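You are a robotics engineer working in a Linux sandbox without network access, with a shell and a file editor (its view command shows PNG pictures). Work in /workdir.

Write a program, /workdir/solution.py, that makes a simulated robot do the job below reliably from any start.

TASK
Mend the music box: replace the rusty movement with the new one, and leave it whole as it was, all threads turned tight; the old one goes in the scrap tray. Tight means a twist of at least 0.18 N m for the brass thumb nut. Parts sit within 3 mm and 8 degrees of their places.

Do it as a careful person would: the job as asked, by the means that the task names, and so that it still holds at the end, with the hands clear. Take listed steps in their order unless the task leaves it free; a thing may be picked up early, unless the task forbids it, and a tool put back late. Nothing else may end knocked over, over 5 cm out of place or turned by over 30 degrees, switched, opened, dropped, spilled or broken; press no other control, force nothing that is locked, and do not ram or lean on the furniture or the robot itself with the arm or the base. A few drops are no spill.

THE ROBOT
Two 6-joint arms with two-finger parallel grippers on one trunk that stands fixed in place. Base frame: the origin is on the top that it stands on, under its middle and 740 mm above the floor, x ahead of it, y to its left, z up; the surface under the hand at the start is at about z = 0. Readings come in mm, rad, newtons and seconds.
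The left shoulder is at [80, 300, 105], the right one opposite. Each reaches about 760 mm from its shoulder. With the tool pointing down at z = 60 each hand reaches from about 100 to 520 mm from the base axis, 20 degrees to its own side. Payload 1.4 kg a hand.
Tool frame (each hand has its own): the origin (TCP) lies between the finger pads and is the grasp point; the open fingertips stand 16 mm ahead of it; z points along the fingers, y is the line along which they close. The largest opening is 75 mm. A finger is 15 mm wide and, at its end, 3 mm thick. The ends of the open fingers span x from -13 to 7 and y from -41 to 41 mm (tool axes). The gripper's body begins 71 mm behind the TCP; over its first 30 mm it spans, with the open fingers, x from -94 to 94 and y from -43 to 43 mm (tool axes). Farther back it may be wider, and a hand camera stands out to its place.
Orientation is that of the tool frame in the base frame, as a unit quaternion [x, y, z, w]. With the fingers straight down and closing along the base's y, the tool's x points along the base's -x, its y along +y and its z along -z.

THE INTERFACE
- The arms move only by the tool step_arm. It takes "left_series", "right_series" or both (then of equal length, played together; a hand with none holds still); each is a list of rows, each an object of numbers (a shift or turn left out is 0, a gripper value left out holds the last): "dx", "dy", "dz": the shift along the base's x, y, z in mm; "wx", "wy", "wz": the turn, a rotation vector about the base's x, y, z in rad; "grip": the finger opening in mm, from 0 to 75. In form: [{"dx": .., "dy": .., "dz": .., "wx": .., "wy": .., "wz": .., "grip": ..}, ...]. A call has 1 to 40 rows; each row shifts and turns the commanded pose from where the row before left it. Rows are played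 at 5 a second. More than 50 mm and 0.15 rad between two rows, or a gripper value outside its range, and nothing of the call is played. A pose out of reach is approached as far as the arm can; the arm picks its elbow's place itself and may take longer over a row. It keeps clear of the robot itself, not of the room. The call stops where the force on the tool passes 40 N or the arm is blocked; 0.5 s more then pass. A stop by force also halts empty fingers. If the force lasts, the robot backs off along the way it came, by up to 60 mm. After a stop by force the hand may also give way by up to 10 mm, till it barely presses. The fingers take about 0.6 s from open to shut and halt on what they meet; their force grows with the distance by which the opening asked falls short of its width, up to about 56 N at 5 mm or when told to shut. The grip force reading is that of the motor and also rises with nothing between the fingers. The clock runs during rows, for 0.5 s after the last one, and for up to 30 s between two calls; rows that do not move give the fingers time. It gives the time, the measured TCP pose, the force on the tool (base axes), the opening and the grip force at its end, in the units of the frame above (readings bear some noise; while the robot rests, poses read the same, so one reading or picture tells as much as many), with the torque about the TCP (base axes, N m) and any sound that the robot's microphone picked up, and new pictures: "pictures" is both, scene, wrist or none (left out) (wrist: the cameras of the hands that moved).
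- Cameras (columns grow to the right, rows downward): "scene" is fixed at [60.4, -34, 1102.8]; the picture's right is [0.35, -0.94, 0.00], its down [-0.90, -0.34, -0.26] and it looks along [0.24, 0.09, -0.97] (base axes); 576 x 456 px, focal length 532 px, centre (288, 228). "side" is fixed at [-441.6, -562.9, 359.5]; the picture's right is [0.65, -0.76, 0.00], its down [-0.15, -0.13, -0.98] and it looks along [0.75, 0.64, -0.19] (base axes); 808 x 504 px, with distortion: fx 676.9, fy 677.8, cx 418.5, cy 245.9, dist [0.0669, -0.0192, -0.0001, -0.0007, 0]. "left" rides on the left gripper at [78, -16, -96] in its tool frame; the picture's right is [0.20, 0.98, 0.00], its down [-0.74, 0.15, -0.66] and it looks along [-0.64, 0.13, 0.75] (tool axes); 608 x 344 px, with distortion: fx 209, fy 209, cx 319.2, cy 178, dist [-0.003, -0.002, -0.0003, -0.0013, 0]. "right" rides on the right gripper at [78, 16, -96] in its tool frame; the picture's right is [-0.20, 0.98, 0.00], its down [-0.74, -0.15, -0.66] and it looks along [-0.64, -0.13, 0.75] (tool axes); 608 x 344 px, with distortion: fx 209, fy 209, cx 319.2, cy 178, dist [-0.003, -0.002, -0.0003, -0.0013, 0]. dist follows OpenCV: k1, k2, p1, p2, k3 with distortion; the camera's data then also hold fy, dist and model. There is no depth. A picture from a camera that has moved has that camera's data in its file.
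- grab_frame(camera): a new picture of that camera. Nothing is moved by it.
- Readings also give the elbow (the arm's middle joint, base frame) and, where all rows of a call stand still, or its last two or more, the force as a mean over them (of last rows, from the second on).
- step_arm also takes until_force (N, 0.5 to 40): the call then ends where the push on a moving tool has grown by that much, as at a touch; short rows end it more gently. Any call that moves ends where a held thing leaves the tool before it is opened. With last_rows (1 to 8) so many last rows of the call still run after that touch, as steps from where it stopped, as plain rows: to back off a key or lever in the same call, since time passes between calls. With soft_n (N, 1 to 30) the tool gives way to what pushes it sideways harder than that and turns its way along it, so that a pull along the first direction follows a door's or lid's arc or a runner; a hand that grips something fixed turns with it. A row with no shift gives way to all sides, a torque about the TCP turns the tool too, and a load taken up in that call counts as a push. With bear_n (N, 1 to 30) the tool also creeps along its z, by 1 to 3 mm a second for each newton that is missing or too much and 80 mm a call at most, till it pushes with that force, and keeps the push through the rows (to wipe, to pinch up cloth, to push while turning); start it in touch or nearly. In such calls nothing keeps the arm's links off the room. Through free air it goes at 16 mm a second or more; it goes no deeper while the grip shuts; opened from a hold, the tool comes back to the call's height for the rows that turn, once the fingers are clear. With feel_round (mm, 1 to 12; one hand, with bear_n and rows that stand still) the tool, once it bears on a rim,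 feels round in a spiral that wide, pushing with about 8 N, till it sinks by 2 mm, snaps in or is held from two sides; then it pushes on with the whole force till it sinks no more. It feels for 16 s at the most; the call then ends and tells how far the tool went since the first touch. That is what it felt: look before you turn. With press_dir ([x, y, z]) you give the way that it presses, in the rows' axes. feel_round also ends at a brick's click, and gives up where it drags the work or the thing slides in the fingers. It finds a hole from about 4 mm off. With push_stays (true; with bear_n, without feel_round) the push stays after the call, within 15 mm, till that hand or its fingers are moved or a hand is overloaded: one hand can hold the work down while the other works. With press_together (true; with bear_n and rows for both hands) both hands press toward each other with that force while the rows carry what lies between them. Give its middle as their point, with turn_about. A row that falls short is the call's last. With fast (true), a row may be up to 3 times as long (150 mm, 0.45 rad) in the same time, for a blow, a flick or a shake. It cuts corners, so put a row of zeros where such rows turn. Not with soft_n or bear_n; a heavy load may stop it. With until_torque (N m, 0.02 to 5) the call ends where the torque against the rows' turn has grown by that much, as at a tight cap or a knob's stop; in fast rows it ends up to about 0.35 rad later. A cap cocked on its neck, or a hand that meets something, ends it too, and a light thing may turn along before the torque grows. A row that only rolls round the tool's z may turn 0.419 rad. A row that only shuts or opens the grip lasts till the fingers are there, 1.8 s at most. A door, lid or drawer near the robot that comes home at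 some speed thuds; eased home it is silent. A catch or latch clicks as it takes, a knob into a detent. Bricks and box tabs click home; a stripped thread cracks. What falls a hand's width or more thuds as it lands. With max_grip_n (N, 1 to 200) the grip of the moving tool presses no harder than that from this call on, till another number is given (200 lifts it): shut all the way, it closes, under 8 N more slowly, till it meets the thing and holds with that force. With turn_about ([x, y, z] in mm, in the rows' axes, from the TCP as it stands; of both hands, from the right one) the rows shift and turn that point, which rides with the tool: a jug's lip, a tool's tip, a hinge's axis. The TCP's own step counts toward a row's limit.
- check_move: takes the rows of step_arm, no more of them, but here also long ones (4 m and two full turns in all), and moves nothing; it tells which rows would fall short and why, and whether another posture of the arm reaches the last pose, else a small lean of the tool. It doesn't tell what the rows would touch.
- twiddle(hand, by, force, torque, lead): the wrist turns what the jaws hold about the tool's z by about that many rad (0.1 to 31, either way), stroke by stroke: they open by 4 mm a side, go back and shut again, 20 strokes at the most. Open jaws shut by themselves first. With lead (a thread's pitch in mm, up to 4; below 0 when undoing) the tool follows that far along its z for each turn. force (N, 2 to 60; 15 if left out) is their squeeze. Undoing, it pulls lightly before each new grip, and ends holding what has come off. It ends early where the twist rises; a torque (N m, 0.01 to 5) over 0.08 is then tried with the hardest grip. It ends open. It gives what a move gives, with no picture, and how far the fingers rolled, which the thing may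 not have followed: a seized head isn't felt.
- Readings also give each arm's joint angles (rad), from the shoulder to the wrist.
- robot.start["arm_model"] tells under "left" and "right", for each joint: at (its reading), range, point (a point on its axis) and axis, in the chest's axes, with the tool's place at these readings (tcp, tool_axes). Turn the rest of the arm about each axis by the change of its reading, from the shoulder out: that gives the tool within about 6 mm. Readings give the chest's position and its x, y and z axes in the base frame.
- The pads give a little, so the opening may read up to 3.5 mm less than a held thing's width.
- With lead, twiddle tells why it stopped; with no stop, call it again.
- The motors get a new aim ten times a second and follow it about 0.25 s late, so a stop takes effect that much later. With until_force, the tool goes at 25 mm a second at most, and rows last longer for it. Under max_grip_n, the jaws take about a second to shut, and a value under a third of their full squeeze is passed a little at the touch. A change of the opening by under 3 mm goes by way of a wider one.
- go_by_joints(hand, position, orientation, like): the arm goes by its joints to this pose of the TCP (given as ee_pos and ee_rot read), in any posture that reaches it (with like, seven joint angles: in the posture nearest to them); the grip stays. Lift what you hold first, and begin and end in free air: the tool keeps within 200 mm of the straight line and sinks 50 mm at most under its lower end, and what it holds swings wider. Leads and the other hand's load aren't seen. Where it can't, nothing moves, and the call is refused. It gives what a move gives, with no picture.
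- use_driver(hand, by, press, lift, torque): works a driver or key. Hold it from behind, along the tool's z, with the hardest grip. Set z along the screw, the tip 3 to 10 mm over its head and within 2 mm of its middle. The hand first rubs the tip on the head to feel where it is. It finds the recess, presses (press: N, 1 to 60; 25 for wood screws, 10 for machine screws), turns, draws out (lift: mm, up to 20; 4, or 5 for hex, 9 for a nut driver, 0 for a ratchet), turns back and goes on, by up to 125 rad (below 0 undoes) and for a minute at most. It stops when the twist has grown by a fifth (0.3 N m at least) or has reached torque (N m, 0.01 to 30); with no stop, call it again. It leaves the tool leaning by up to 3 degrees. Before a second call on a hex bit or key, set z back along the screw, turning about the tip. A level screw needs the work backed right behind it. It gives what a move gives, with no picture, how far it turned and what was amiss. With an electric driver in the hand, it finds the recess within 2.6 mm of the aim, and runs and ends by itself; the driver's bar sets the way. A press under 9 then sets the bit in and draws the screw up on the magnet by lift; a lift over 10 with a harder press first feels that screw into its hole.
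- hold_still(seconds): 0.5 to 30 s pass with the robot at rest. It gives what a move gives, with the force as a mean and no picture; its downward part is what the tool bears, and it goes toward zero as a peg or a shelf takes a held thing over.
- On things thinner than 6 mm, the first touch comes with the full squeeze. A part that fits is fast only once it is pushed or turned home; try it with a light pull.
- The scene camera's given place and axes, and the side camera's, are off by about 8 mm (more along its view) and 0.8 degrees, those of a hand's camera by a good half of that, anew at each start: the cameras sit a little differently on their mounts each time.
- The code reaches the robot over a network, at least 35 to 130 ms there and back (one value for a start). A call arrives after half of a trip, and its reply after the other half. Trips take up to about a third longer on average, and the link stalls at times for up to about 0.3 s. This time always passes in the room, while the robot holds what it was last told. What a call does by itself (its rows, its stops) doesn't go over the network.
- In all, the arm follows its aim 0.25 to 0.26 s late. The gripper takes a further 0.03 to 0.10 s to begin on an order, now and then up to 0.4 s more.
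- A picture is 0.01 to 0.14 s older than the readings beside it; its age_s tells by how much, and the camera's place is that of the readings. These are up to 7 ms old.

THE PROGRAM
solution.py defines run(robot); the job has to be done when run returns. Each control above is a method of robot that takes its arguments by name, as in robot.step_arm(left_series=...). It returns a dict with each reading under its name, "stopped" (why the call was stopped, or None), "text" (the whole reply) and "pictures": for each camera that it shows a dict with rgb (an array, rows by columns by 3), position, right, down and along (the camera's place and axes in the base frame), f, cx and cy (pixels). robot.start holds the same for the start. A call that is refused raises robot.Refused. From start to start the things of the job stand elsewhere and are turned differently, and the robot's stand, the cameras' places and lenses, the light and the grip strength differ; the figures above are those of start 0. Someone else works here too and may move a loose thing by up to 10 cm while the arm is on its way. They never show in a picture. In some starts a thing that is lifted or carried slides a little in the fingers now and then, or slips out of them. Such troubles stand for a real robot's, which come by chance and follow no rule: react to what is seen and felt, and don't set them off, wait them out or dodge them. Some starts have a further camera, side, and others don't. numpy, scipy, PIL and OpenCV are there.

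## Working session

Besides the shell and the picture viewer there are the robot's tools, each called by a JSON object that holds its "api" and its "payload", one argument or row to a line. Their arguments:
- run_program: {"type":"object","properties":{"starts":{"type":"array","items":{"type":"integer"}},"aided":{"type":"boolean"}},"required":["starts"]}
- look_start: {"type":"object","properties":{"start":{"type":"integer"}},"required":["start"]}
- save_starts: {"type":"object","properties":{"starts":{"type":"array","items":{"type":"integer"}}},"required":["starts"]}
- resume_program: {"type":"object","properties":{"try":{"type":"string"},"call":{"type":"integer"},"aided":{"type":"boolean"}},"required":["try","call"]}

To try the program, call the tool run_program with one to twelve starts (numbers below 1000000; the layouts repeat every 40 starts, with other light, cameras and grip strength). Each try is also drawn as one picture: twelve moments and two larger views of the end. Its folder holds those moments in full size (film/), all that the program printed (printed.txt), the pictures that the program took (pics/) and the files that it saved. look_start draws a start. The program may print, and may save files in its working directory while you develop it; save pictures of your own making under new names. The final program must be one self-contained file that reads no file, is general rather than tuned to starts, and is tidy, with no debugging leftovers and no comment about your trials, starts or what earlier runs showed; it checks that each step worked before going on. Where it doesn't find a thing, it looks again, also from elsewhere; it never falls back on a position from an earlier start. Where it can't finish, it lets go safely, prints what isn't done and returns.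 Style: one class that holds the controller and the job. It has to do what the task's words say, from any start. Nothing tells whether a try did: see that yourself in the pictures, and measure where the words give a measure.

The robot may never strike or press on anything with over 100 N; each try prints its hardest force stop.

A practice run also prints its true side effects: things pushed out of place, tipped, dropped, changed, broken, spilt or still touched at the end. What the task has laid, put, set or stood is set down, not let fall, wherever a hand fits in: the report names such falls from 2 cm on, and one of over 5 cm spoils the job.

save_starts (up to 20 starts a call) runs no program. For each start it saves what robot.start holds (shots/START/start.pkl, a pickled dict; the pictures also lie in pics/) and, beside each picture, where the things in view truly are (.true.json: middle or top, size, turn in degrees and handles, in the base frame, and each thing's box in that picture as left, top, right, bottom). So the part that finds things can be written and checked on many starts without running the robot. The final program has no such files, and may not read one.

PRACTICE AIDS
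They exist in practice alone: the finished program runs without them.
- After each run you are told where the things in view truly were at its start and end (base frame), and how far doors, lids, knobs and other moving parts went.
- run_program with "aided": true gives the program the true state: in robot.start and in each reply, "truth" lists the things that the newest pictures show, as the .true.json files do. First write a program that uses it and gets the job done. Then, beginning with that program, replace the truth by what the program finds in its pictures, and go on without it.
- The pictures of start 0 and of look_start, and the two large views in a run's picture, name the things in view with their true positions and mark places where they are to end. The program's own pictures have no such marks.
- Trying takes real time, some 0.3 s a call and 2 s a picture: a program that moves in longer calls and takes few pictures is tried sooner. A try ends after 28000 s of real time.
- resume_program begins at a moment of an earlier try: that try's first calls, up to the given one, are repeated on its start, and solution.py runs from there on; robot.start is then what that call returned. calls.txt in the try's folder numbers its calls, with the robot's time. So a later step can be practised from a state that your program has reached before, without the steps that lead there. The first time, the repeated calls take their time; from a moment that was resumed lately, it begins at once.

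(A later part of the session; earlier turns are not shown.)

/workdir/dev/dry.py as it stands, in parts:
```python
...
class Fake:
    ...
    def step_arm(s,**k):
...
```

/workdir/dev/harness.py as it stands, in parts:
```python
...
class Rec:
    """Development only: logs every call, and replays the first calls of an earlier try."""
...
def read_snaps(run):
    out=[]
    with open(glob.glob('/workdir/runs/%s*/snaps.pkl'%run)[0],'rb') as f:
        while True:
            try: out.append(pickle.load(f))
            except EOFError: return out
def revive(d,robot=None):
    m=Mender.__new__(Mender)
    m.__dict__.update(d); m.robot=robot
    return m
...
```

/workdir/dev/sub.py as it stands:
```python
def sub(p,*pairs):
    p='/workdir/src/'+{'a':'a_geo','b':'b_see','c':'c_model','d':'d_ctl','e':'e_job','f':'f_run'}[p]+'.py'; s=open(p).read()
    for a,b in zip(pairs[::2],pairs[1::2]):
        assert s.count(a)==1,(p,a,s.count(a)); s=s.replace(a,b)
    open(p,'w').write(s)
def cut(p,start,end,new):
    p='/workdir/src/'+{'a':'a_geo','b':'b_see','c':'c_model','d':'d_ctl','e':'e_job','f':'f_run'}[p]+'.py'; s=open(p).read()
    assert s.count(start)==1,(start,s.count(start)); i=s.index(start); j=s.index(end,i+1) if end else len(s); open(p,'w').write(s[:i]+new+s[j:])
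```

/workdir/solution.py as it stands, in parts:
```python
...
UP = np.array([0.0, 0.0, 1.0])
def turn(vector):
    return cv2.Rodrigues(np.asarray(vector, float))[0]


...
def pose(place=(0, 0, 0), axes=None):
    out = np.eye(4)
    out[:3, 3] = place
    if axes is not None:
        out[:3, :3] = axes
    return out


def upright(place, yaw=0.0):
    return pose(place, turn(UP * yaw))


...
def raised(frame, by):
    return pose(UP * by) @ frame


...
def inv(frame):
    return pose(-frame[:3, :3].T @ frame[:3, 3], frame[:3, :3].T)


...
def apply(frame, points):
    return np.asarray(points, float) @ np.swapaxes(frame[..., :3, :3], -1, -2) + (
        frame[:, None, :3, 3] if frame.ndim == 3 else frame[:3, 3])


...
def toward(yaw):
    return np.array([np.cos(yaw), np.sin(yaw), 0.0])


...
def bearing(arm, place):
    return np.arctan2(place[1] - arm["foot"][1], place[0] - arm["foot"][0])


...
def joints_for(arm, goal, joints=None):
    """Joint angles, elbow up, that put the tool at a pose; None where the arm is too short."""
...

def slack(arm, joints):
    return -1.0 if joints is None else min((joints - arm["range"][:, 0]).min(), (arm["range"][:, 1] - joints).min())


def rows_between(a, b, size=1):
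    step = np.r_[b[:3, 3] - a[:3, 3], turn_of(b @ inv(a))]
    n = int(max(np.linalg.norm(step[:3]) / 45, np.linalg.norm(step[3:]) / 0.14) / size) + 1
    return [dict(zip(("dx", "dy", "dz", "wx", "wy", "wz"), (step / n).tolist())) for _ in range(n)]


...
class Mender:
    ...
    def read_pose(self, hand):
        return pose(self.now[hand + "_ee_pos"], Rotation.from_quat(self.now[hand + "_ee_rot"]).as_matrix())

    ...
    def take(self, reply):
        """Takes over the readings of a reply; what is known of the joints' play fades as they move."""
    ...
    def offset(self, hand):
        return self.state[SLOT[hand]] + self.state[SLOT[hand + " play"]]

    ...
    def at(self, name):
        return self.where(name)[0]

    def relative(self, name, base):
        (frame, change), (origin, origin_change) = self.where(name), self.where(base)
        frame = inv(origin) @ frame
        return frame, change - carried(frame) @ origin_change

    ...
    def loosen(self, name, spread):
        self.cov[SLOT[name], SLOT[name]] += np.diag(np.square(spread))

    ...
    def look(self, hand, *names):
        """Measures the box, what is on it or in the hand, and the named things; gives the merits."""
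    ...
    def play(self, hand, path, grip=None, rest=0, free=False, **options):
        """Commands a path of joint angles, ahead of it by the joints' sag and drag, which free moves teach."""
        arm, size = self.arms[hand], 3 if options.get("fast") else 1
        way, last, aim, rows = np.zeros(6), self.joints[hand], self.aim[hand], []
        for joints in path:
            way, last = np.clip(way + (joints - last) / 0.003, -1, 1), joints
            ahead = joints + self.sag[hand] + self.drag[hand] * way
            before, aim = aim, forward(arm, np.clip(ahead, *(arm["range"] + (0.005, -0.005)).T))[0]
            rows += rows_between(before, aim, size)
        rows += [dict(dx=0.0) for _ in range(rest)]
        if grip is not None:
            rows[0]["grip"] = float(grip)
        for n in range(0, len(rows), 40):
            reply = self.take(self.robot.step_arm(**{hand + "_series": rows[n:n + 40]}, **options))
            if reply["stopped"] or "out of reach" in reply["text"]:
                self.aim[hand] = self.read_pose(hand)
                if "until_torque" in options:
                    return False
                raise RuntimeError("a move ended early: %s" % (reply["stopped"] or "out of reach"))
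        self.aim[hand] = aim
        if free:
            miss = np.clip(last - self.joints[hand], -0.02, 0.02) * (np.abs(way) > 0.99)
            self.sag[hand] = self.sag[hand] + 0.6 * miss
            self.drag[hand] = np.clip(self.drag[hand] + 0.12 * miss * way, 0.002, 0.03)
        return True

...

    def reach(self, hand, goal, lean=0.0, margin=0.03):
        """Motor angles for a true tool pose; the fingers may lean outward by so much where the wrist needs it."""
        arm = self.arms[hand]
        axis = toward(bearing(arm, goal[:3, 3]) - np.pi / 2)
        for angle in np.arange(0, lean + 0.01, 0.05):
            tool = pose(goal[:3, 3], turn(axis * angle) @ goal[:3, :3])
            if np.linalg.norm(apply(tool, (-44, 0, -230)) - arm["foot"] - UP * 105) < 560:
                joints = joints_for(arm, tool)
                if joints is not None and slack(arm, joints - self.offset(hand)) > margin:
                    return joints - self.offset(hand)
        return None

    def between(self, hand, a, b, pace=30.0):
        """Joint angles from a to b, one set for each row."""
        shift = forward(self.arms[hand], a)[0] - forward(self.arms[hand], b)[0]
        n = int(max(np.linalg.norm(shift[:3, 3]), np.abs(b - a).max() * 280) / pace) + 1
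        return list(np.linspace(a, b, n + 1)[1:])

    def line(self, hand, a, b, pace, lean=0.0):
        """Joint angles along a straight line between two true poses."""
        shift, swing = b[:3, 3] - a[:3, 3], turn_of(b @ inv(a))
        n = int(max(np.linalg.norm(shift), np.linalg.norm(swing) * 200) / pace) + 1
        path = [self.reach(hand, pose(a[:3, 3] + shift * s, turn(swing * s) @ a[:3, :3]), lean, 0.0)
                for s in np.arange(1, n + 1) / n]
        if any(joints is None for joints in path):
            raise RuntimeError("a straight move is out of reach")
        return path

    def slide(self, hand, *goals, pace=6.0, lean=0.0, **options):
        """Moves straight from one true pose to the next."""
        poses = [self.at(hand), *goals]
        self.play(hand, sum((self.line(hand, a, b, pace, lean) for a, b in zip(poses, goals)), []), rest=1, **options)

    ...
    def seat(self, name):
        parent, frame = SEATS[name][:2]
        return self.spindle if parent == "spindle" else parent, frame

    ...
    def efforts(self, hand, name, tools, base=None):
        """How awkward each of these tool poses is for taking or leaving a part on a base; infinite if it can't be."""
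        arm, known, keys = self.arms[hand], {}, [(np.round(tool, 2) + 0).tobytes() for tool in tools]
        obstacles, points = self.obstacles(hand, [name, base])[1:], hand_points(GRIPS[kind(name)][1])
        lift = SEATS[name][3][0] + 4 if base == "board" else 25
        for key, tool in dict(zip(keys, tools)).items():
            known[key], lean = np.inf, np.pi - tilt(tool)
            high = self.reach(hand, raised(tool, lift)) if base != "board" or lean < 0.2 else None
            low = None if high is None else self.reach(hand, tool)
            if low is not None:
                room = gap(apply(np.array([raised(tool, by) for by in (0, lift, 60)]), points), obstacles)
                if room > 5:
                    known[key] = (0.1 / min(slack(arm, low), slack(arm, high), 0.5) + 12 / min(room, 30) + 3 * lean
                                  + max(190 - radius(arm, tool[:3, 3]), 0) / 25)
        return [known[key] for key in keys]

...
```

```bash
cd /workdir; cat > /tmp/e.py <<'E'
exec(open('/workdir/dev/sub.py').read())
cut('d','    def reach(self','    def between(','''    def slack(self, hand, joints):
        """How far motor angles are from the end of their range, and the true angles from their stops."""
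        both, limits = np.array([joints, joints + self.offset(hand)]), self.arms[hand]["range"]
        return np.minimum(both - limits[:, 0], limits[:, 1] - both).min()

    def reach(self, hand, goal, lean=0.0, margin=0.04):
        """Motor angles for a true tool pose; the fingers may lean outward by so much where the wrist needs it."""
        arm, angle = self.arms[hand], 0.0
        axis = toward(bearing(arm, goal[:3, 3]) - np.pi / 2)
        while angle <= lean:
            tool = pose(goal[:3, 3], turn(axis * angle) @ goal[:3, :3])
            near = np.linalg.norm(apply(tool, (-44, 0, -230)) - arm["foot"] - UP * 105) < 560
            joints = joints_for(arm, tool) if near else None
            short = 0.1 if joints is None else margin - self.slack(hand, joints - self.offset(hand))
            if short < 0:
                return joints - self.offset(hand)
            angle += max(0.01, short / 2)
        return None

''')
cut('c','def slack(arm','def rows_between','')
sub('e','min(slack(arm, low), slack(arm, high), 0.5)','min(self.slack(hand, low), self.slack(hand, high), 0.5)')
sub('d','turn(swing * s) @ a[:3, :3]), lean, 0.0)','turn(swing * s) @ a[:3, :3]), lean, 0.015)',
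 'self.sag[hand] = self.sag[hand] + 0.6 * miss','self.sag[hand] = np.clip(self.sag[hand] + 0.6 * miss, -0.04, 0.04)')
E
python3 /tmp/e.py
cat > dev/ex10.py <<'E'
def run(robot):
    n,tag,d=[s for s in read_snaps('017_start12') if s[0]==279][-1]; robot=Rec(robot,n0=n); m=revive(d,robot); hand='right'; name='cover'
    local=m.seat(name)[1]
    def over(by, shift=(0, 0, 0),yaw=0): return pose(shift) @ raised(m.at('case') @ local@upright(UP*0,yaw), by) @ inv(m.frames[name])
    def height(): return (inv(local) @ m.relative(name,'case')[0])[2, 3]
    def true():
        r=robot.grab_frame(camera='right'); T={t['name']:t for t in r['truth']}
        return [(T[k]['centre'],T[k]['foot_top_z']) for k in ('pale wooden cover','music box case') if k in T]
    def stuck(shift,yaw):
        m.slide(hand,over(12),pace=4); m.loosen('case',[0.7,0.7,0,0,0,0.007]); m.look(hand)
        m.slide(hand,over(9,shift,yaw),over(-4,shift,yaw),pace=3); h=height(); print('lowered',shift,yaw,'h %.1f'%h,true(),m.now['right_ft_force']); return h>3.3
    def star(amp,yaw,down):
        here=m.at(hand); c=raised(here,-down)
        goals=[pose(toward(a)*amp)@c@upright(UP*0,yaw*np.sin(a*1.7+1)) for a in np.arange(9)*2.513]
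        m.slide(hand,*goals,c,pace=amp*0.7)
    def peck(amp,down):
        here=m.at(hand)
        for a in np.arange(4)*2.513:
            c=pose(toward(a)*amp)@here
            m.slide(hand,raised(c,4),raised(c,-down),pace=3); print('   peck h %.1f'%height())
            if height()<3: break
    def feel():
        r=m.take(robot.step_arm(right_series=[dict(dx=0.0)]*3,bear_n=8,feel_round=3)); m.aim[hand]=m.read_pose(hand); print('  ',[l for l in r['text'].split('\n') if not l.startswith(('left_','right_','t:','chest'))])
    variants=[('star 3',lambda: star(3,0.02,4)),('star 6',lambda: star(6,0.04,4)),('star 4 light',lambda: star(4,0.03,1.5)),('peck',lambda: peck(1.2,5)),('feel',feel)]
    k=0
    for trial in range(26):
        a=trial*2.1
        if stuck(tuple((toward(a)*(1.5+trial%3)).round(1)),0.015*(trial%3-1)):
            nm,f=variants[k%len(variants)]; k+=1; f(); print('  ->',nm,'h %.1f'%height(),true(),m.now['right_ft_force'],m.frames[name][:3,3])
E
(cat src/[a-e]_*.py dev/harness.py dev/wrap.py dev/ex10.py) > solution.py; python3 -m py_compile solution.py; sed -n 278,284p runs/017_start12/calls.txt | cut -c1-150
```

```text
278 526.3 s step_arm
279 526.3 s grab_frame
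280 528.7 s step_arm
281 530.4 s step_arm
282 532.0 s step_arm
283 533.1 s step_arm
284 534.5 s step_arm
```

{"api": "resume_program", "payload": {
  "try": "017_start12",
  "call": 279,
  "aided": true
}}

```text
start 12: the program crashed; ended at 609 s after 55 calls; force stops 1, the hardest at 40 N; side effects: music case is still touched; music deck is still touched; picture: runs/018_start12/film.png
truly, at the start (base frame, mm): new movement middle [216.0, -280.0, 40.0], turned -153.0 degrees; pale wooden cover middle [340.0, -20.0, 58.0], turned -90.0 degrees; silver ring dish middle [340.0, -20.0, 70.0], turned -90.0 degrees; pink ring cone middle [340.0, -20.0, 103.0], turned -90.0 degrees; brass thumb nut middle [340.0, 47.0, 69.0], turned -90.0 degrees; brass thumb nut middle [340.0, -87.0, 69.0], turned -90.0 degrees; music scrap top [423.0, -249.0, 4.0], turned -99.0 degrees; scrap tray middle [423.0, -249.0, 11.0], turned -99.0 degrees; blue parts mat middle [278.0, -254.0, 2.0], turned -69.0 degrees; leaflet middle [614.0, -106.0, 133.0], turned -87.0 degrees; music box case middle [340.0, -20.0, 44.0], turned -90.0 degrees
truly, at the end (base frame, mm): new movement middle [339.0, -34.0, 59.0], turned -90.0 degrees; pale wooden cover middle [339.0, -20.0, 60.0], turned -90.0 degrees; silver ring dish middle [211.0, -151.0, 6.0], turned -69.0 degrees; pink ring cone middle [314.0, -348.0, 28.0], turned -91.0 degrees; brass thumb nut middle [328.0, 153.0, 7.0], turned 88.0 degrees; brass thumb nut middle [392.0, -368.0, 7.0], turned 26.0 degrees; rusty movement middle [422.0, -252.0, 41.0], turned -99.0 degrees; music scrap top [423.0, -249.0, 4.0], turned -99.0 degrees; music box case middle [339.0, -21.0, 44.0], turned -90.0 degrees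; blue parts mat middle [279.0, -254.0, 3.0], turned -69.0 degrees; scrap tray middle [423.0, -249.0, 11.0], turned -99.0 degrees; leaflet middle [614.0, -106.0, 133.0], turned -87.0 degrees
21.0, 44.0], [14.0, 73.0])] [4.3, 5.6, 2.5] [-0.32 -0.17 16.64]
lowered (np.float64(1.5), np.float64(0.1), np.float64(0.0)) -0.015 h 2.7 [([339.0, -21.0, 61.0], [54.0, 68.0]), ([340.0, -21.0, 44.0], [14.0, 73.0])] [2.4, 2.5, 4.4]
lowered (np.float64(-1.3), np.float64(2.1), np.float64(0.0)) 0.0 h 2.5 [([339.0, -20.0, 61.0], [54.0, 68.0]), ([339.0, -21.0, 44.0], [14.0, 73.0])] [4.7, 4.6, 5.2]
lowered (np.float64(-1.6), np.float64(-3.1), np.float64(0.0)) 0.015 h 4.3 [([339.0, -22.0, 63.0], [59.0, 67.0]), ([339.0, -21.0, 44.0], [14.0, 73.0])] [4.3, 5.4, 6.4]
   peck h 1.0
  -> peck h 1.0 [([340.0, -21.0, 59.0], [55.0, 64.0]), ([339.0, -21.0, 44.0], [14.0, 73.0])] [0.1, 0.8, 1.4] [-0.17 -0.25 16.58]
lowered (np.float64(1.5), np.float64(0.1), np.float64(0.0)) -0.015 h 3.1 [([339.0, -20.0, 61.0], [54.0, 68.0]), ([339.0, -21.0, 44.0], [14.0, 73.0])] [2.1, 3.8, 5.7]
lowered (np.float64(-1.4), np.float64(2.1), np.float64(0.0)) 0.0 h 4.5 [([338.0, -20.0, 63.0], [59.0, 67.0]), ([339.0, -21.0, 44.0], [14.0, 73.0])] [2.2, 1.1, 6.4]
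   ["right joints allow a turn about the tool's z of: [2.967, -1.222]", 'the right tool went since the first touch: [0.3, 0.1, -0.3]']
  -> feel h 3.3 [([339.0, -20.0, 63.0], [58.0, 68.0]), ([340.0, -21.0, 44.0], [14.0, 73.0])] [-2.6, -2.1, 10.2] [-0.19 -0.28 16.64]
Traceback (most recent call last):
  File "solution.py", line 1520, in run
    if stuck(tuple((toward(a)*(1.5+trial%3)).round(1)),0.015*(trial%3-1)):
       ~~~~~^^^^^^^^^^^^^^^^^^^^^^^^^^^^^^^^^^^^^^^^^^^^^^^^^^^^^^^^^^^^^
  File "solution.py", line 1502, in stuck
    m.slide(hand,over(12),pace=4); m.loosen('case',[0.7,0.7,0,0,0,0.007]); m.look(hand)
    ~~~~~~~^^^^^^^^^^^^^^^^^^^^^^
  File "solution.py", line 883, in slide
    self.play(hand, sum((self.line(hand, a, b, pace, lean) for a, b in zip(poses, goals)), []), rest=1, **options)
    ~~~~~~~~~^^^^^^^^^^^^^^^^^^^^^^^^^^^^^^^^^^^^^^^^^^^^^^^^^^^^^^^^^^^^^^^^^^^^^^^^^^^^^^^^^^^^^^^^^^^^^^^^^^^^^
  File "solution.py", line 830, in play
    raise RuntimeError("a move ended early: %s" % (reply["stopped"] or "out of reach"))
RuntimeError: a move ended early: stopped in row 2 (right hand): the force on the tool passed its limit at 40 N (the readings are from after the stop); the commanded pose is now the measured one
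```

```bash
cd /workdir; cat runs/018_start12/printed.txt | sed 's/np.float64//g' | cut -c1-220 | head -40; tail -30 runs/018_start12/trace.txt | cut -c1-220
```

```text
lowered ((1.5), (0.0), (0.0)) -0.015 h 0.1 [([340.0, -20.0, 58.0], [54.0, 62.0]), ([340.0, -21.0, 44.0], [14.0, 73.0])] [2.1, 4.4, 4.4]
lowered ((-1.3), (2.2), (0.0)) 0.0 h 4.8 [([339.0, -20.0, 63.0], [58.0, 68.0]), ([339.0, -21.0, 44.0], [14.0, 73.0])] [4.1, 4.9, 5.7]
  -> star 3 h 5.1 [([339.0, -20.0, 63.0], [58.0, 68.0]), ([339.0, -21.0, 44.0], [14.0, 73.0])] [2.5, 3.4, 2.8] [-0.54 -0.25 17.19]
lowered ((-1.7), (-3.1), (0.0)) 0.015 h 4.9 [([339.0, -22.0, 63.0], [58.0, 68.0]), ([339.0, -21.0, 44.0], [14.0, 73.0])] [2.6, 6.2, 5.4]
  -> star 6 h 2.3 [([340.0, -21.0, 60.0], [54.0, 65.0]), ([340.0, -21.0, 44.0], [14.0, 73.0])] [2.6, 4.5, 0.5] [-0.52 -0.21 17.13]
lowered ((1.5), (0.0), (0.0)) -0.015 h 3.0 [([340.0, -20.0, 61.0], [54.0, 68.0]), ([340.0, -21.0, 44.0], [14.0, 73.0])] [4.0, 5.6, 4.5]
lowered ((-1.3), (2.1), (0.0)) 0.0 h 2.7 [([339.0, -20.0, 61.0], [54.0, 68.0]), ([340.0, -21.0, 44.0], [14.0, 73.0])] [1.8, 2.5, 2.8]
lowered ((-1.7), (-3.1), (0.0)) 0.015 h 5.2 [([339.0, -22.0, 63.0], [58.0, 68.0]), ([339.0, -21.0, 44.0], [14.0, 73.0])] [3.3, 5.0, 5.1]
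  -> star 4 light h 6.2 [([340.0, -21.0, 63.0], [58.0, 68.0]), ([340.0, -21.0, 44.0], [14.0, 73.0])] [4.3, 5.6, 2.5] [-0.32 -0.17 16.64]
lowered ((1.5), (0.1), (0.0)) -0.015 h 2.7 [([339.0, -21.0, 61.0], [54.0, 68.0]), ([340.0, -21.0, 44.0], [14.0, 73.0])] [2.4, 2.5, 4.4]
lowered ((-1.3), (2.1), (0.0)) 0.0 h 2.5 [([339.0, -20.0, 61.0], [54.0, 68.0]), ([339.0, -21.0, 44.0], [14.0, 73.0])] [4.7, 4.6, 5.2]
lowered ((-1.6), (-3.1), (0.0)) 0.015 h 4.3 [([339.0, -22.0, 63.0], [59.0, 67.0]), ([339.0, -21.0, 44.0], [14.0, 73.0])] [4.3, 5.4, 6.4]
   peck h 1.0
  -> peck h 1.0 [([340.0, -21.0, 59.0], [55.0, 64.0]), ([339.0, -21.0, 44.0], [14.0, 73.0])] [0.1, 0.8, 1.4] [-0.17 -0.25 16.58]
lowered ((1.5), (0.1), (0.0)) -0.015 h 3.1 [([339.0, -20.0, 61.0], [54.0, 68.0]), ([339.0, -21.0, 44.0], [14.0, 73.0])] [2.1, 3.8, 5.7]
lowered ((-1.4), (2.1), (0.0)) 0.0 h 4.5 [([338.0, -20.0, 63.0], [59.0, 67.0]), ([339.0, -21.0, 44.0], [14.0, 73.0])] [2.2, 1.1, 6.4]
   ["right joints allow a turn about the tool's z of: [2.967, -1.222]", 'the right tool went since the first touch: [0.3, 0.1, -0.3]']
  -> feel h 3.3 [([339.0, -20.0, 63.0], [58.0, 68.0]), ([340.0, -21.0, 44.0], [14.0, 73.0])] [-2.6, -2.1, 10.2] [-0.19 -0.28 16.64]
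Traceback (most recent call last):
  File "solution.py", line 1520, in run
    if stuck(tuple((toward(a)*(1.5+trial%3)).round(1)),0.015*(trial%3-1)):
       ~~~~~^^^^^^^^^^^^^^^^^^^^^^^^^^^^^^^^^^^^^^^^^^^^^^^^^^^^^^^^^^^^^
  File "solution.py", line 1502, in stuck
    m.slide(hand,over(12),pace=4); m.loosen('case',[0.7,0.7,0,0,0,0.007]); m.look(hand)
    ~~~~~~~^^^^^^^^^^^^^^^^^^^^^^
  File "solution.py", line 883, in slide
    self.play(hand, sum((self.line(hand, a, b, pace, lean) for a, b in zip(poses, goals)), []), rest=1, **options)
    ~~~~~~~~~^^^^^^^^^^^^^^^^^^^^^^^^^^^^^^^^^^^^^^^^^^^^^^^^^^^^^^^^^^^^^^^^^^^^^^^^^^^^^^^^^^^^^^^^^^^^^^^^^^^^^
  File "solution.py", line 830, in play
    raise RuntimeError("a move ended early: %s" % (reply["stopped"] or "out of reach"))
RuntimeError: a move ended early: stopped in row 2 (right hand): the force on the tool passed its limit at 40 N (the readings are from after the stop); the commanded pose is now the measured one
313 grab_frame {'camera': 'right'}
314 step_arm {'right_series': 4} t 575.4 [339.1, -16.9, 83.5] F [-0.6, -0.3, -1.7] T [-0.03, 0.06, -0.01] g 57.5 26.0 
315 grab_frame {'camera': 'right'}
    look board 0.58 new 0.26 cover 0.38 | tool [-0.9 -2.2 82.2] held [-0.8 -1.  65.6] in hand [-0.3 -0.2 16.6] tilt 1.0
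    truth cover [([339.0, -21.0, 69.0], -90.0, 2, 62.0)] est [342.  -26.5  65.6] -1 board [342.7 -25.4]
316 step_arm {'right_series': 8} t 577.8 [339.5, -16.0, 74.5] F [4.7, 4.6, 5.2] T [-0.15, 0.09, 0.03] g 57.5 26.5 
317 grab_frame {'camera': 'right'}
318 step_arm {'right_series': 4} t 579.2 [339.7, -17.2, 83.2] F [-0.1, 0.3, -1.9] T [0.03, -0.11, -0.03] g 57.5 25.9 
319 grab_frame {'camera': 'right'}
    look board 0.63 case 0.30 new 0.25 cover 0.43 | tool [-0.9 -2.7 81.8] held [-0.8 -1.4 65.3] in hand [-0.2 -0.3 16.6] tilt 1.1
    truth cover [([338.0, -21.0, 69.0], -90.0, 2, 62.0)] est [342.  -26.9  65.3] -1 board [342.7 -25.5]
320 step_arm {'right_series': 8} t 581.6 [339.8, -18.5, 76.2] F [4.3, 5.4, 6.4] T [-0.12, 0.05, -0.1] g 57.5 25.8 
321 grab_frame {'camera': 'right'}
322 step_arm {'right_series': 7} t 583.6 [340.4, -17.6, 72.9] F [0.1, 0.8, 1.4] T [-0.05, 0.1, 0.02] g 57.5 26.3 
323 grab_frame {'camera': 'right'}
324 step_arm {'right_series': 4} t 585.1 [340.7, -16.9, 84.5] F [-3.0, -3.0, -1.3] T [0.01, -0.05, 0.0] g 57.5 26.5 
325 grab_frame {'camera': 'right'}
    look board 0.59 case 0.26 new 0.05 cover 0.65 | tool [ 0.2 -2.1 83.9] held [ 0.3 -0.4 67.5] in hand [-0.1 -0.2 16.5] tilt 0.1
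    truth cover [([339.0, -20.0, 71.0], -90.0, 0, 67.0)] est [343.  -26.   67.5] -2 board [342.7 -25.5]
326 step_arm {'right_series': 8} t 587.5 [340.6, -17.0, 74.2] F [2.1, 3.8, 5.7] T [-0.11, 0.17, -0.01] g 57.5 26.2 
327 grab_frame {'camera': 'right'}
328 step_arm {'right_series': 4} t 588.9 [339.1, -17.2, 82.1] F [1.1, 0.8, -2.5] T [0.03, -0.01, -0.02] g 57.5 25.4 
329 grab_frame {'camera': 'right'}
    look board 0.62 case 0.23 new 0.29 cover 0.33 | tool [-0.8 -2.8 80.8] held [-0.7 -1.1 64.3] in hand [-0.2 -0.3 16.6] tilt 1.3
    truth cover [([339.0, -21.0, 68.0], -90.0, 2, 61.0)] est [342.  -26.7  64.3] -2 board [342.7 -25.5]
330 step_arm {'right_series': 8} t 591.3 [338.0, -15.0, 76.4] F [2.2, 1.1, 6.4] T [0.02, 0.11, 0.08] g 57.5 26.0 
331 grab_frame {'camera': 'right'}
332 step_arm {'right_series': 3, 'bear_n': 8, 'feel_round': 3} t 608.3 [338.6, -14.9, 75.3] F [-2.6, -2.1, 10.2] T [0.13, 0.03, -0.08] g 57.5 25.9  the right tool went since the first touch: [0.3, 0.1, -0.3]
333 grab_frame {'camera': 'right'}
334 step_arm {'right_series': 4} t 609.3 [339.1, -15.7, 73.5] F [-1.5, -2.4, 0.5] T [-0.08, 0.1, -0.01] g 57.5 26.1 stopped in row 2 (right hand): the force on the tool passed its limit at 40 N (the readings are from aft
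```

```bash
cd /workdir; cat > dev/ex10.py <<'E'
def run(robot):
    n,tag,d=[s for s in read_snaps('017_start12') if s[0]==279][-1]; robot=Rec(robot,n0=n); m=revive(d,robot); hand='right'; name='cover'
    local=m.seat(name)[1]
    def over(by, shift=(0, 0, 0),yaw=0): return raised(m.at('case') @ local@upright(np.array(shift,float),yaw), by) @ inv(m.frames[name])
    def height(): return (inv(local) @ m.relative(name,'case')[0])[2, 3]
    def true():
        r=robot.grab_frame(camera='right'); T={t['name']:t for t in r['truth']}
        return T['pale wooden cover']['foot_top_z']
    def stuck(shift,yaw):
        m.slide(hand,over(13),pace=4); m.loosen('case',[0.7,0.7,0,0,0,0.007]); m.look(hand)
        m.slide(hand,over(9,shift,yaw),over(-3,shift,yaw),pace=3); t=true(); print('lowered h %.1f'%height(),t,end=' '); return t[1]>63.5
    def sweep(shift,yaw,down):
        s=np.array(shift); m.slide(hand,over(-down,s,yaw),over(-down,-s,-yaw),over(-down,s,yaw),over(-down),pace=3)
    def both(k,down=1): sweep((0,7,0),0,down) if k%2==0 else sweep((0,0,0),0.06,down)
    def both2(k): sweep((0,6,0),0,0) if k%2==0 else sweep((6,0,0),0.0,0)
    def peck(k):
        s=toward(k*2.4)*0.8*(k>0); m.slide(hand,over(9,s),over(-3,s),pace=3)
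    def ring(k):
        m.slide(hand,*[over(1.5+3.5*(-1)**i,toward(i*0.9+k)*2.5,0.02*np.sin(i*0.6+k)) for i in range(10)],over(-3),pace=8)
    variants=[('long/yaw',both),('peck',peck),('long/lat',both2),('hop',ring)]
    k=0
    for trial in range(16):
        a=trial*2.1+0.4*(trial//3)
        if stuck(toward(a)*(1.5+trial%3),0.015*(trial%3-1)):
            nm,f=variants[k%len(variants)]; k+=1; print('->',nm,end=' ')
            for c in range(4):
                f(c); t=true(); print('| h %.1f'%height(),t,np.round(m.now['right_ft_force']),end=' ')
                if t[1]<63.5: print('IN',end=''); break
        print()
E
(cat src/[a-e]_*.py dev/harness.py dev/wrap.py dev/ex10.py) > solution.py; python3 -m py_compile solution.py
```

```text
(no output)
```

{"api": "resume_program", "payload": {
  "try": "017_start12",
  "call": 279,
  "aided": true
}}

```text
start 12: the program ran to its end; ended at 688 s after 116 calls; force stops 0; side effects: music deck is still touched; picture: runs/019_start12/film.png
truly, at the start (base frame, mm): new movement middle [216.0, -280.0, 40.0], turned -153.0 degrees; pale wooden cover middle [340.0, -20.0, 58.0], turned -90.0 degrees; silver ring dish middle [340.0, -20.0, 70.0], turned -90.0 degrees; pink ring cone middle [340.0, -20.0, 103.0], turned -90.0 degrees; brass thumb nut middle [340.0, 47.0, 69.0], turned -90.0 degrees; brass thumb nut middle [340.0, -87.0, 69.0], turned -90.0 degrees; music scrap top [423.0, -249.0, 4.0], turned -99.0 degrees; scrap tray middle [423.0, -249.0, 11.0], turned -99.0 degrees; blue parts mat middle [278.0, -254.0, 2.0], turned -69.0 degrees; leaflet middle [614.0, -106.0, 133.0], turned -87.0 degrees; music box case middle [340.0, -20.0, 44.0], turned -90.0 degrees
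truly, at the end (base frame, mm): new movement middle [340.0, -34.0, 59.0], turned -89.0 degrees; pale wooden cover middle [340.0, -21.0, 60.0], turned -89.0 degrees; silver ring dish middle [211.0, -151.0, 6.0], turned -69.0 degrees; pink ring cone middle [314.0, -348.0, 28.0], turned -91.0 degrees; brass thumb nut middle [328.0, 153.0, 7.0], turned 88.0 degrees; brass thumb nut middle [392.0, -368.0, 7.0], turned 26.0 degrees; rusty movement middle [422.0, -252.0, 41.0], turned -99.0 degrees; music scrap top [423.0, -249.0, 4.0], turned -99.0 degrees; music box case middle [340.0, -20.0, 44.0], turned -89.0 degrees; blue parts mat middle [279.0, -254.0, 3.0], turned -69.0 degrees; scrap tray middle [423.0, -249.0, 11.0], turned -99.0 degrees; leaflet middle [614.0, -106.0, 133.0], turned -87.0 degrees
lowered h 4.7 [59.0, 67.0] -> long/yaw | h 1.1 [54.0, 63.0] [3. 4. 1.] IN
lowered h 0.2 [54.0, 63.0] 
lowered h 2.7 [54.0, 68.0] -> peck | h 2.5 [54.0, 68.0] [-1. -1.  2.] | h 0.2 [54.0, 62.0] [2. 3. 4.] IN
lowered h 4.4 [59.0, 67.0] -> long/lat | h 1.1 [54.0, 63.0] [3. 2. 1.] IN
lowered h 2.6 [54.0, 68.0] -> hop | h -0.0 [54.0, 62.0] [3. 4. 2.] IN
lowered h 4.6 [58.0, 68.0] -> long/yaw | h 1.2 [54.0, 64.0] [3. 4. 2.] | h 0.5 [54.0, 63.0] [-2. -4. -0.] IN
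lowered h 4.6 [59.0, 67.0] -> peck | h 0.5 [54.0, 63.0] [3. 2. 2.] IN
lowered h 3.3 [54.0, 68.0] -> long/lat | h 1.6 [54.0, 64.0] [3. 4. 2.] | h 0.9 [54.0, 63.0] [4. 4. 1.] IN
lowered h 4.7 [58.0, 68.0] -> hop | h 0.4 [54.0, 63.0] [3. 4. 2.] IN
lowered h 0.3 [54.0, 62.0] 
lowered h 3.0 [54.0, 68.0] -> long/yaw | h 0.8 [54.0, 64.0] [4. 4. 1.] | h 0.2 [54.0, 63.0] [-2. -4. -1.] IN
lowered h 4.8 [59.0, 67.0] -> peck | h 4.7 [59.0, 67.0] [3. 4. 6.] | h 4.8 [59.0, 67.0] [3. 5. 6.] | h 5.1 [59.0, 67.0] [2. 3. 5.] | h 0.2 [54.0, 63.0] [1. 2. 4.] IN
lowered h -0.0 [54.0, 63.0] 
lowered h 4.4 [59.0, 67.0] -> long/lat | h 3.2 [55.0, 68.0] [3. 4. 1.] | h 2.9 [54.0, 67.0] [4. 4. 2.] | h 3.3 [54.0, 68.0] [3. 4. 1.] | h 2.8 [54.0, 68.0] [2. 3. 0.] 
lowered h 4.6 [59.0, 67.0] -> hop | h 0.8 [54.0, 63.0] [3. 4. 1.] IN
lowered h 4.8 [59.0, 67.0] -> long/yaw | h 3.1 [55.0, 68.0] [3. 4. 2.] | h 1.5 [54.0, 66.0] [-2. -3. -1.] | h 3.0 [54.0, 68.0] [4. 4. 2.] | h 2.1 [54.0, 67.0] [-3. -4. -0.]
```

```bash
cd /workdir; cat runs/019_start12/printed.txt | cut -c1-260 | head -40
```

```text
lowered h 4.7 [59.0, 67.0] -> long/yaw | h 1.1 [54.0, 63.0] [3. 4. 1.] IN
lowered h 0.2 [54.0, 63.0] 
lowered h 2.7 [54.0, 68.0] -> peck | h 2.5 [54.0, 68.0] [-1. -1.  2.] | h 0.2 [54.0, 62.0] [2. 3. 4.] IN
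lowered h 4.4 [59.0, 67.0] -> long/lat | h 1.1 [54.0, 63.0] [3. 2. 1.] IN
lowered h 2.6 [54.0, 68.0] -> hop | h -0.0 [54.0, 62.0] [3. 4. 2.] IN
lowered h 4.6 [58.0, 68.0] -> long/yaw | h 1.2 [54.0, 64.0] [3. 4. 2.] | h 0.5 [54.0, 63.0] [-2. -4. -0.] IN
lowered h 4.6 [59.0, 67.0] -> peck | h 0.5 [54.0, 63.0] [3. 2. 2.] IN
lowered h 3.3 [54.0, 68.0] -> long/lat | h 1.6 [54.0, 64.0] [3. 4. 2.] | h 0.9 [54.0, 63.0] [4. 4. 1.] IN
lowered h 4.7 [58.0, 68.0] -> hop | h 0.4 [54.0, 63.0] [3. 4. 2.] IN
lowered h 0.3 [54.0, 62.0] 
lowered h 3.0 [54.0, 68.0] -> long/yaw | h 0.8 [54.0, 64.0] [4. 4. 1.] | h 0.2 [54.0, 63.0] [-2. -4. -1.] IN
lowered h 4.8 [59.0, 67.0] -> peck | h 4.7 [59.0, 67.0] [3. 4. 6.] | h 4.8 [59.0, 67.0] [3. 5. 6.] | h 5.1 [59.0, 67.0] [2. 3. 5.] | h 0.2 [54.0, 63.0] [1. 2. 4.] IN
lowered h -0.0 [54.0, 63.0] 
lowered h 4.4 [59.0, 67.0] -> long/lat | h 3.2 [55.0, 68.0] [3. 4. 1.] | h 2.9 [54.0, 67.0] [4. 4. 2.] | h 3.3 [54.0, 68.0] [3. 4. 1.] | h 2.8 [54.0, 68.0] [2. 3. 0.] 
lowered h 4.6 [59.0, 67.0] -> hop | h 0.8 [54.0, 63.0] [3. 4. 1.] IN
lowered h 4.8 [59.0, 67.0] -> long/yaw | h 3.1 [55.0, 68.0] [3. 4. 2.] | h 1.5 [54.0, 66.0] [-2. -3. -1.] | h 3.0 [54.0, 68.0] [4. 4. 2.] | h 2.1 [54.0, 67.0] [-3. -4. -0.] 
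```

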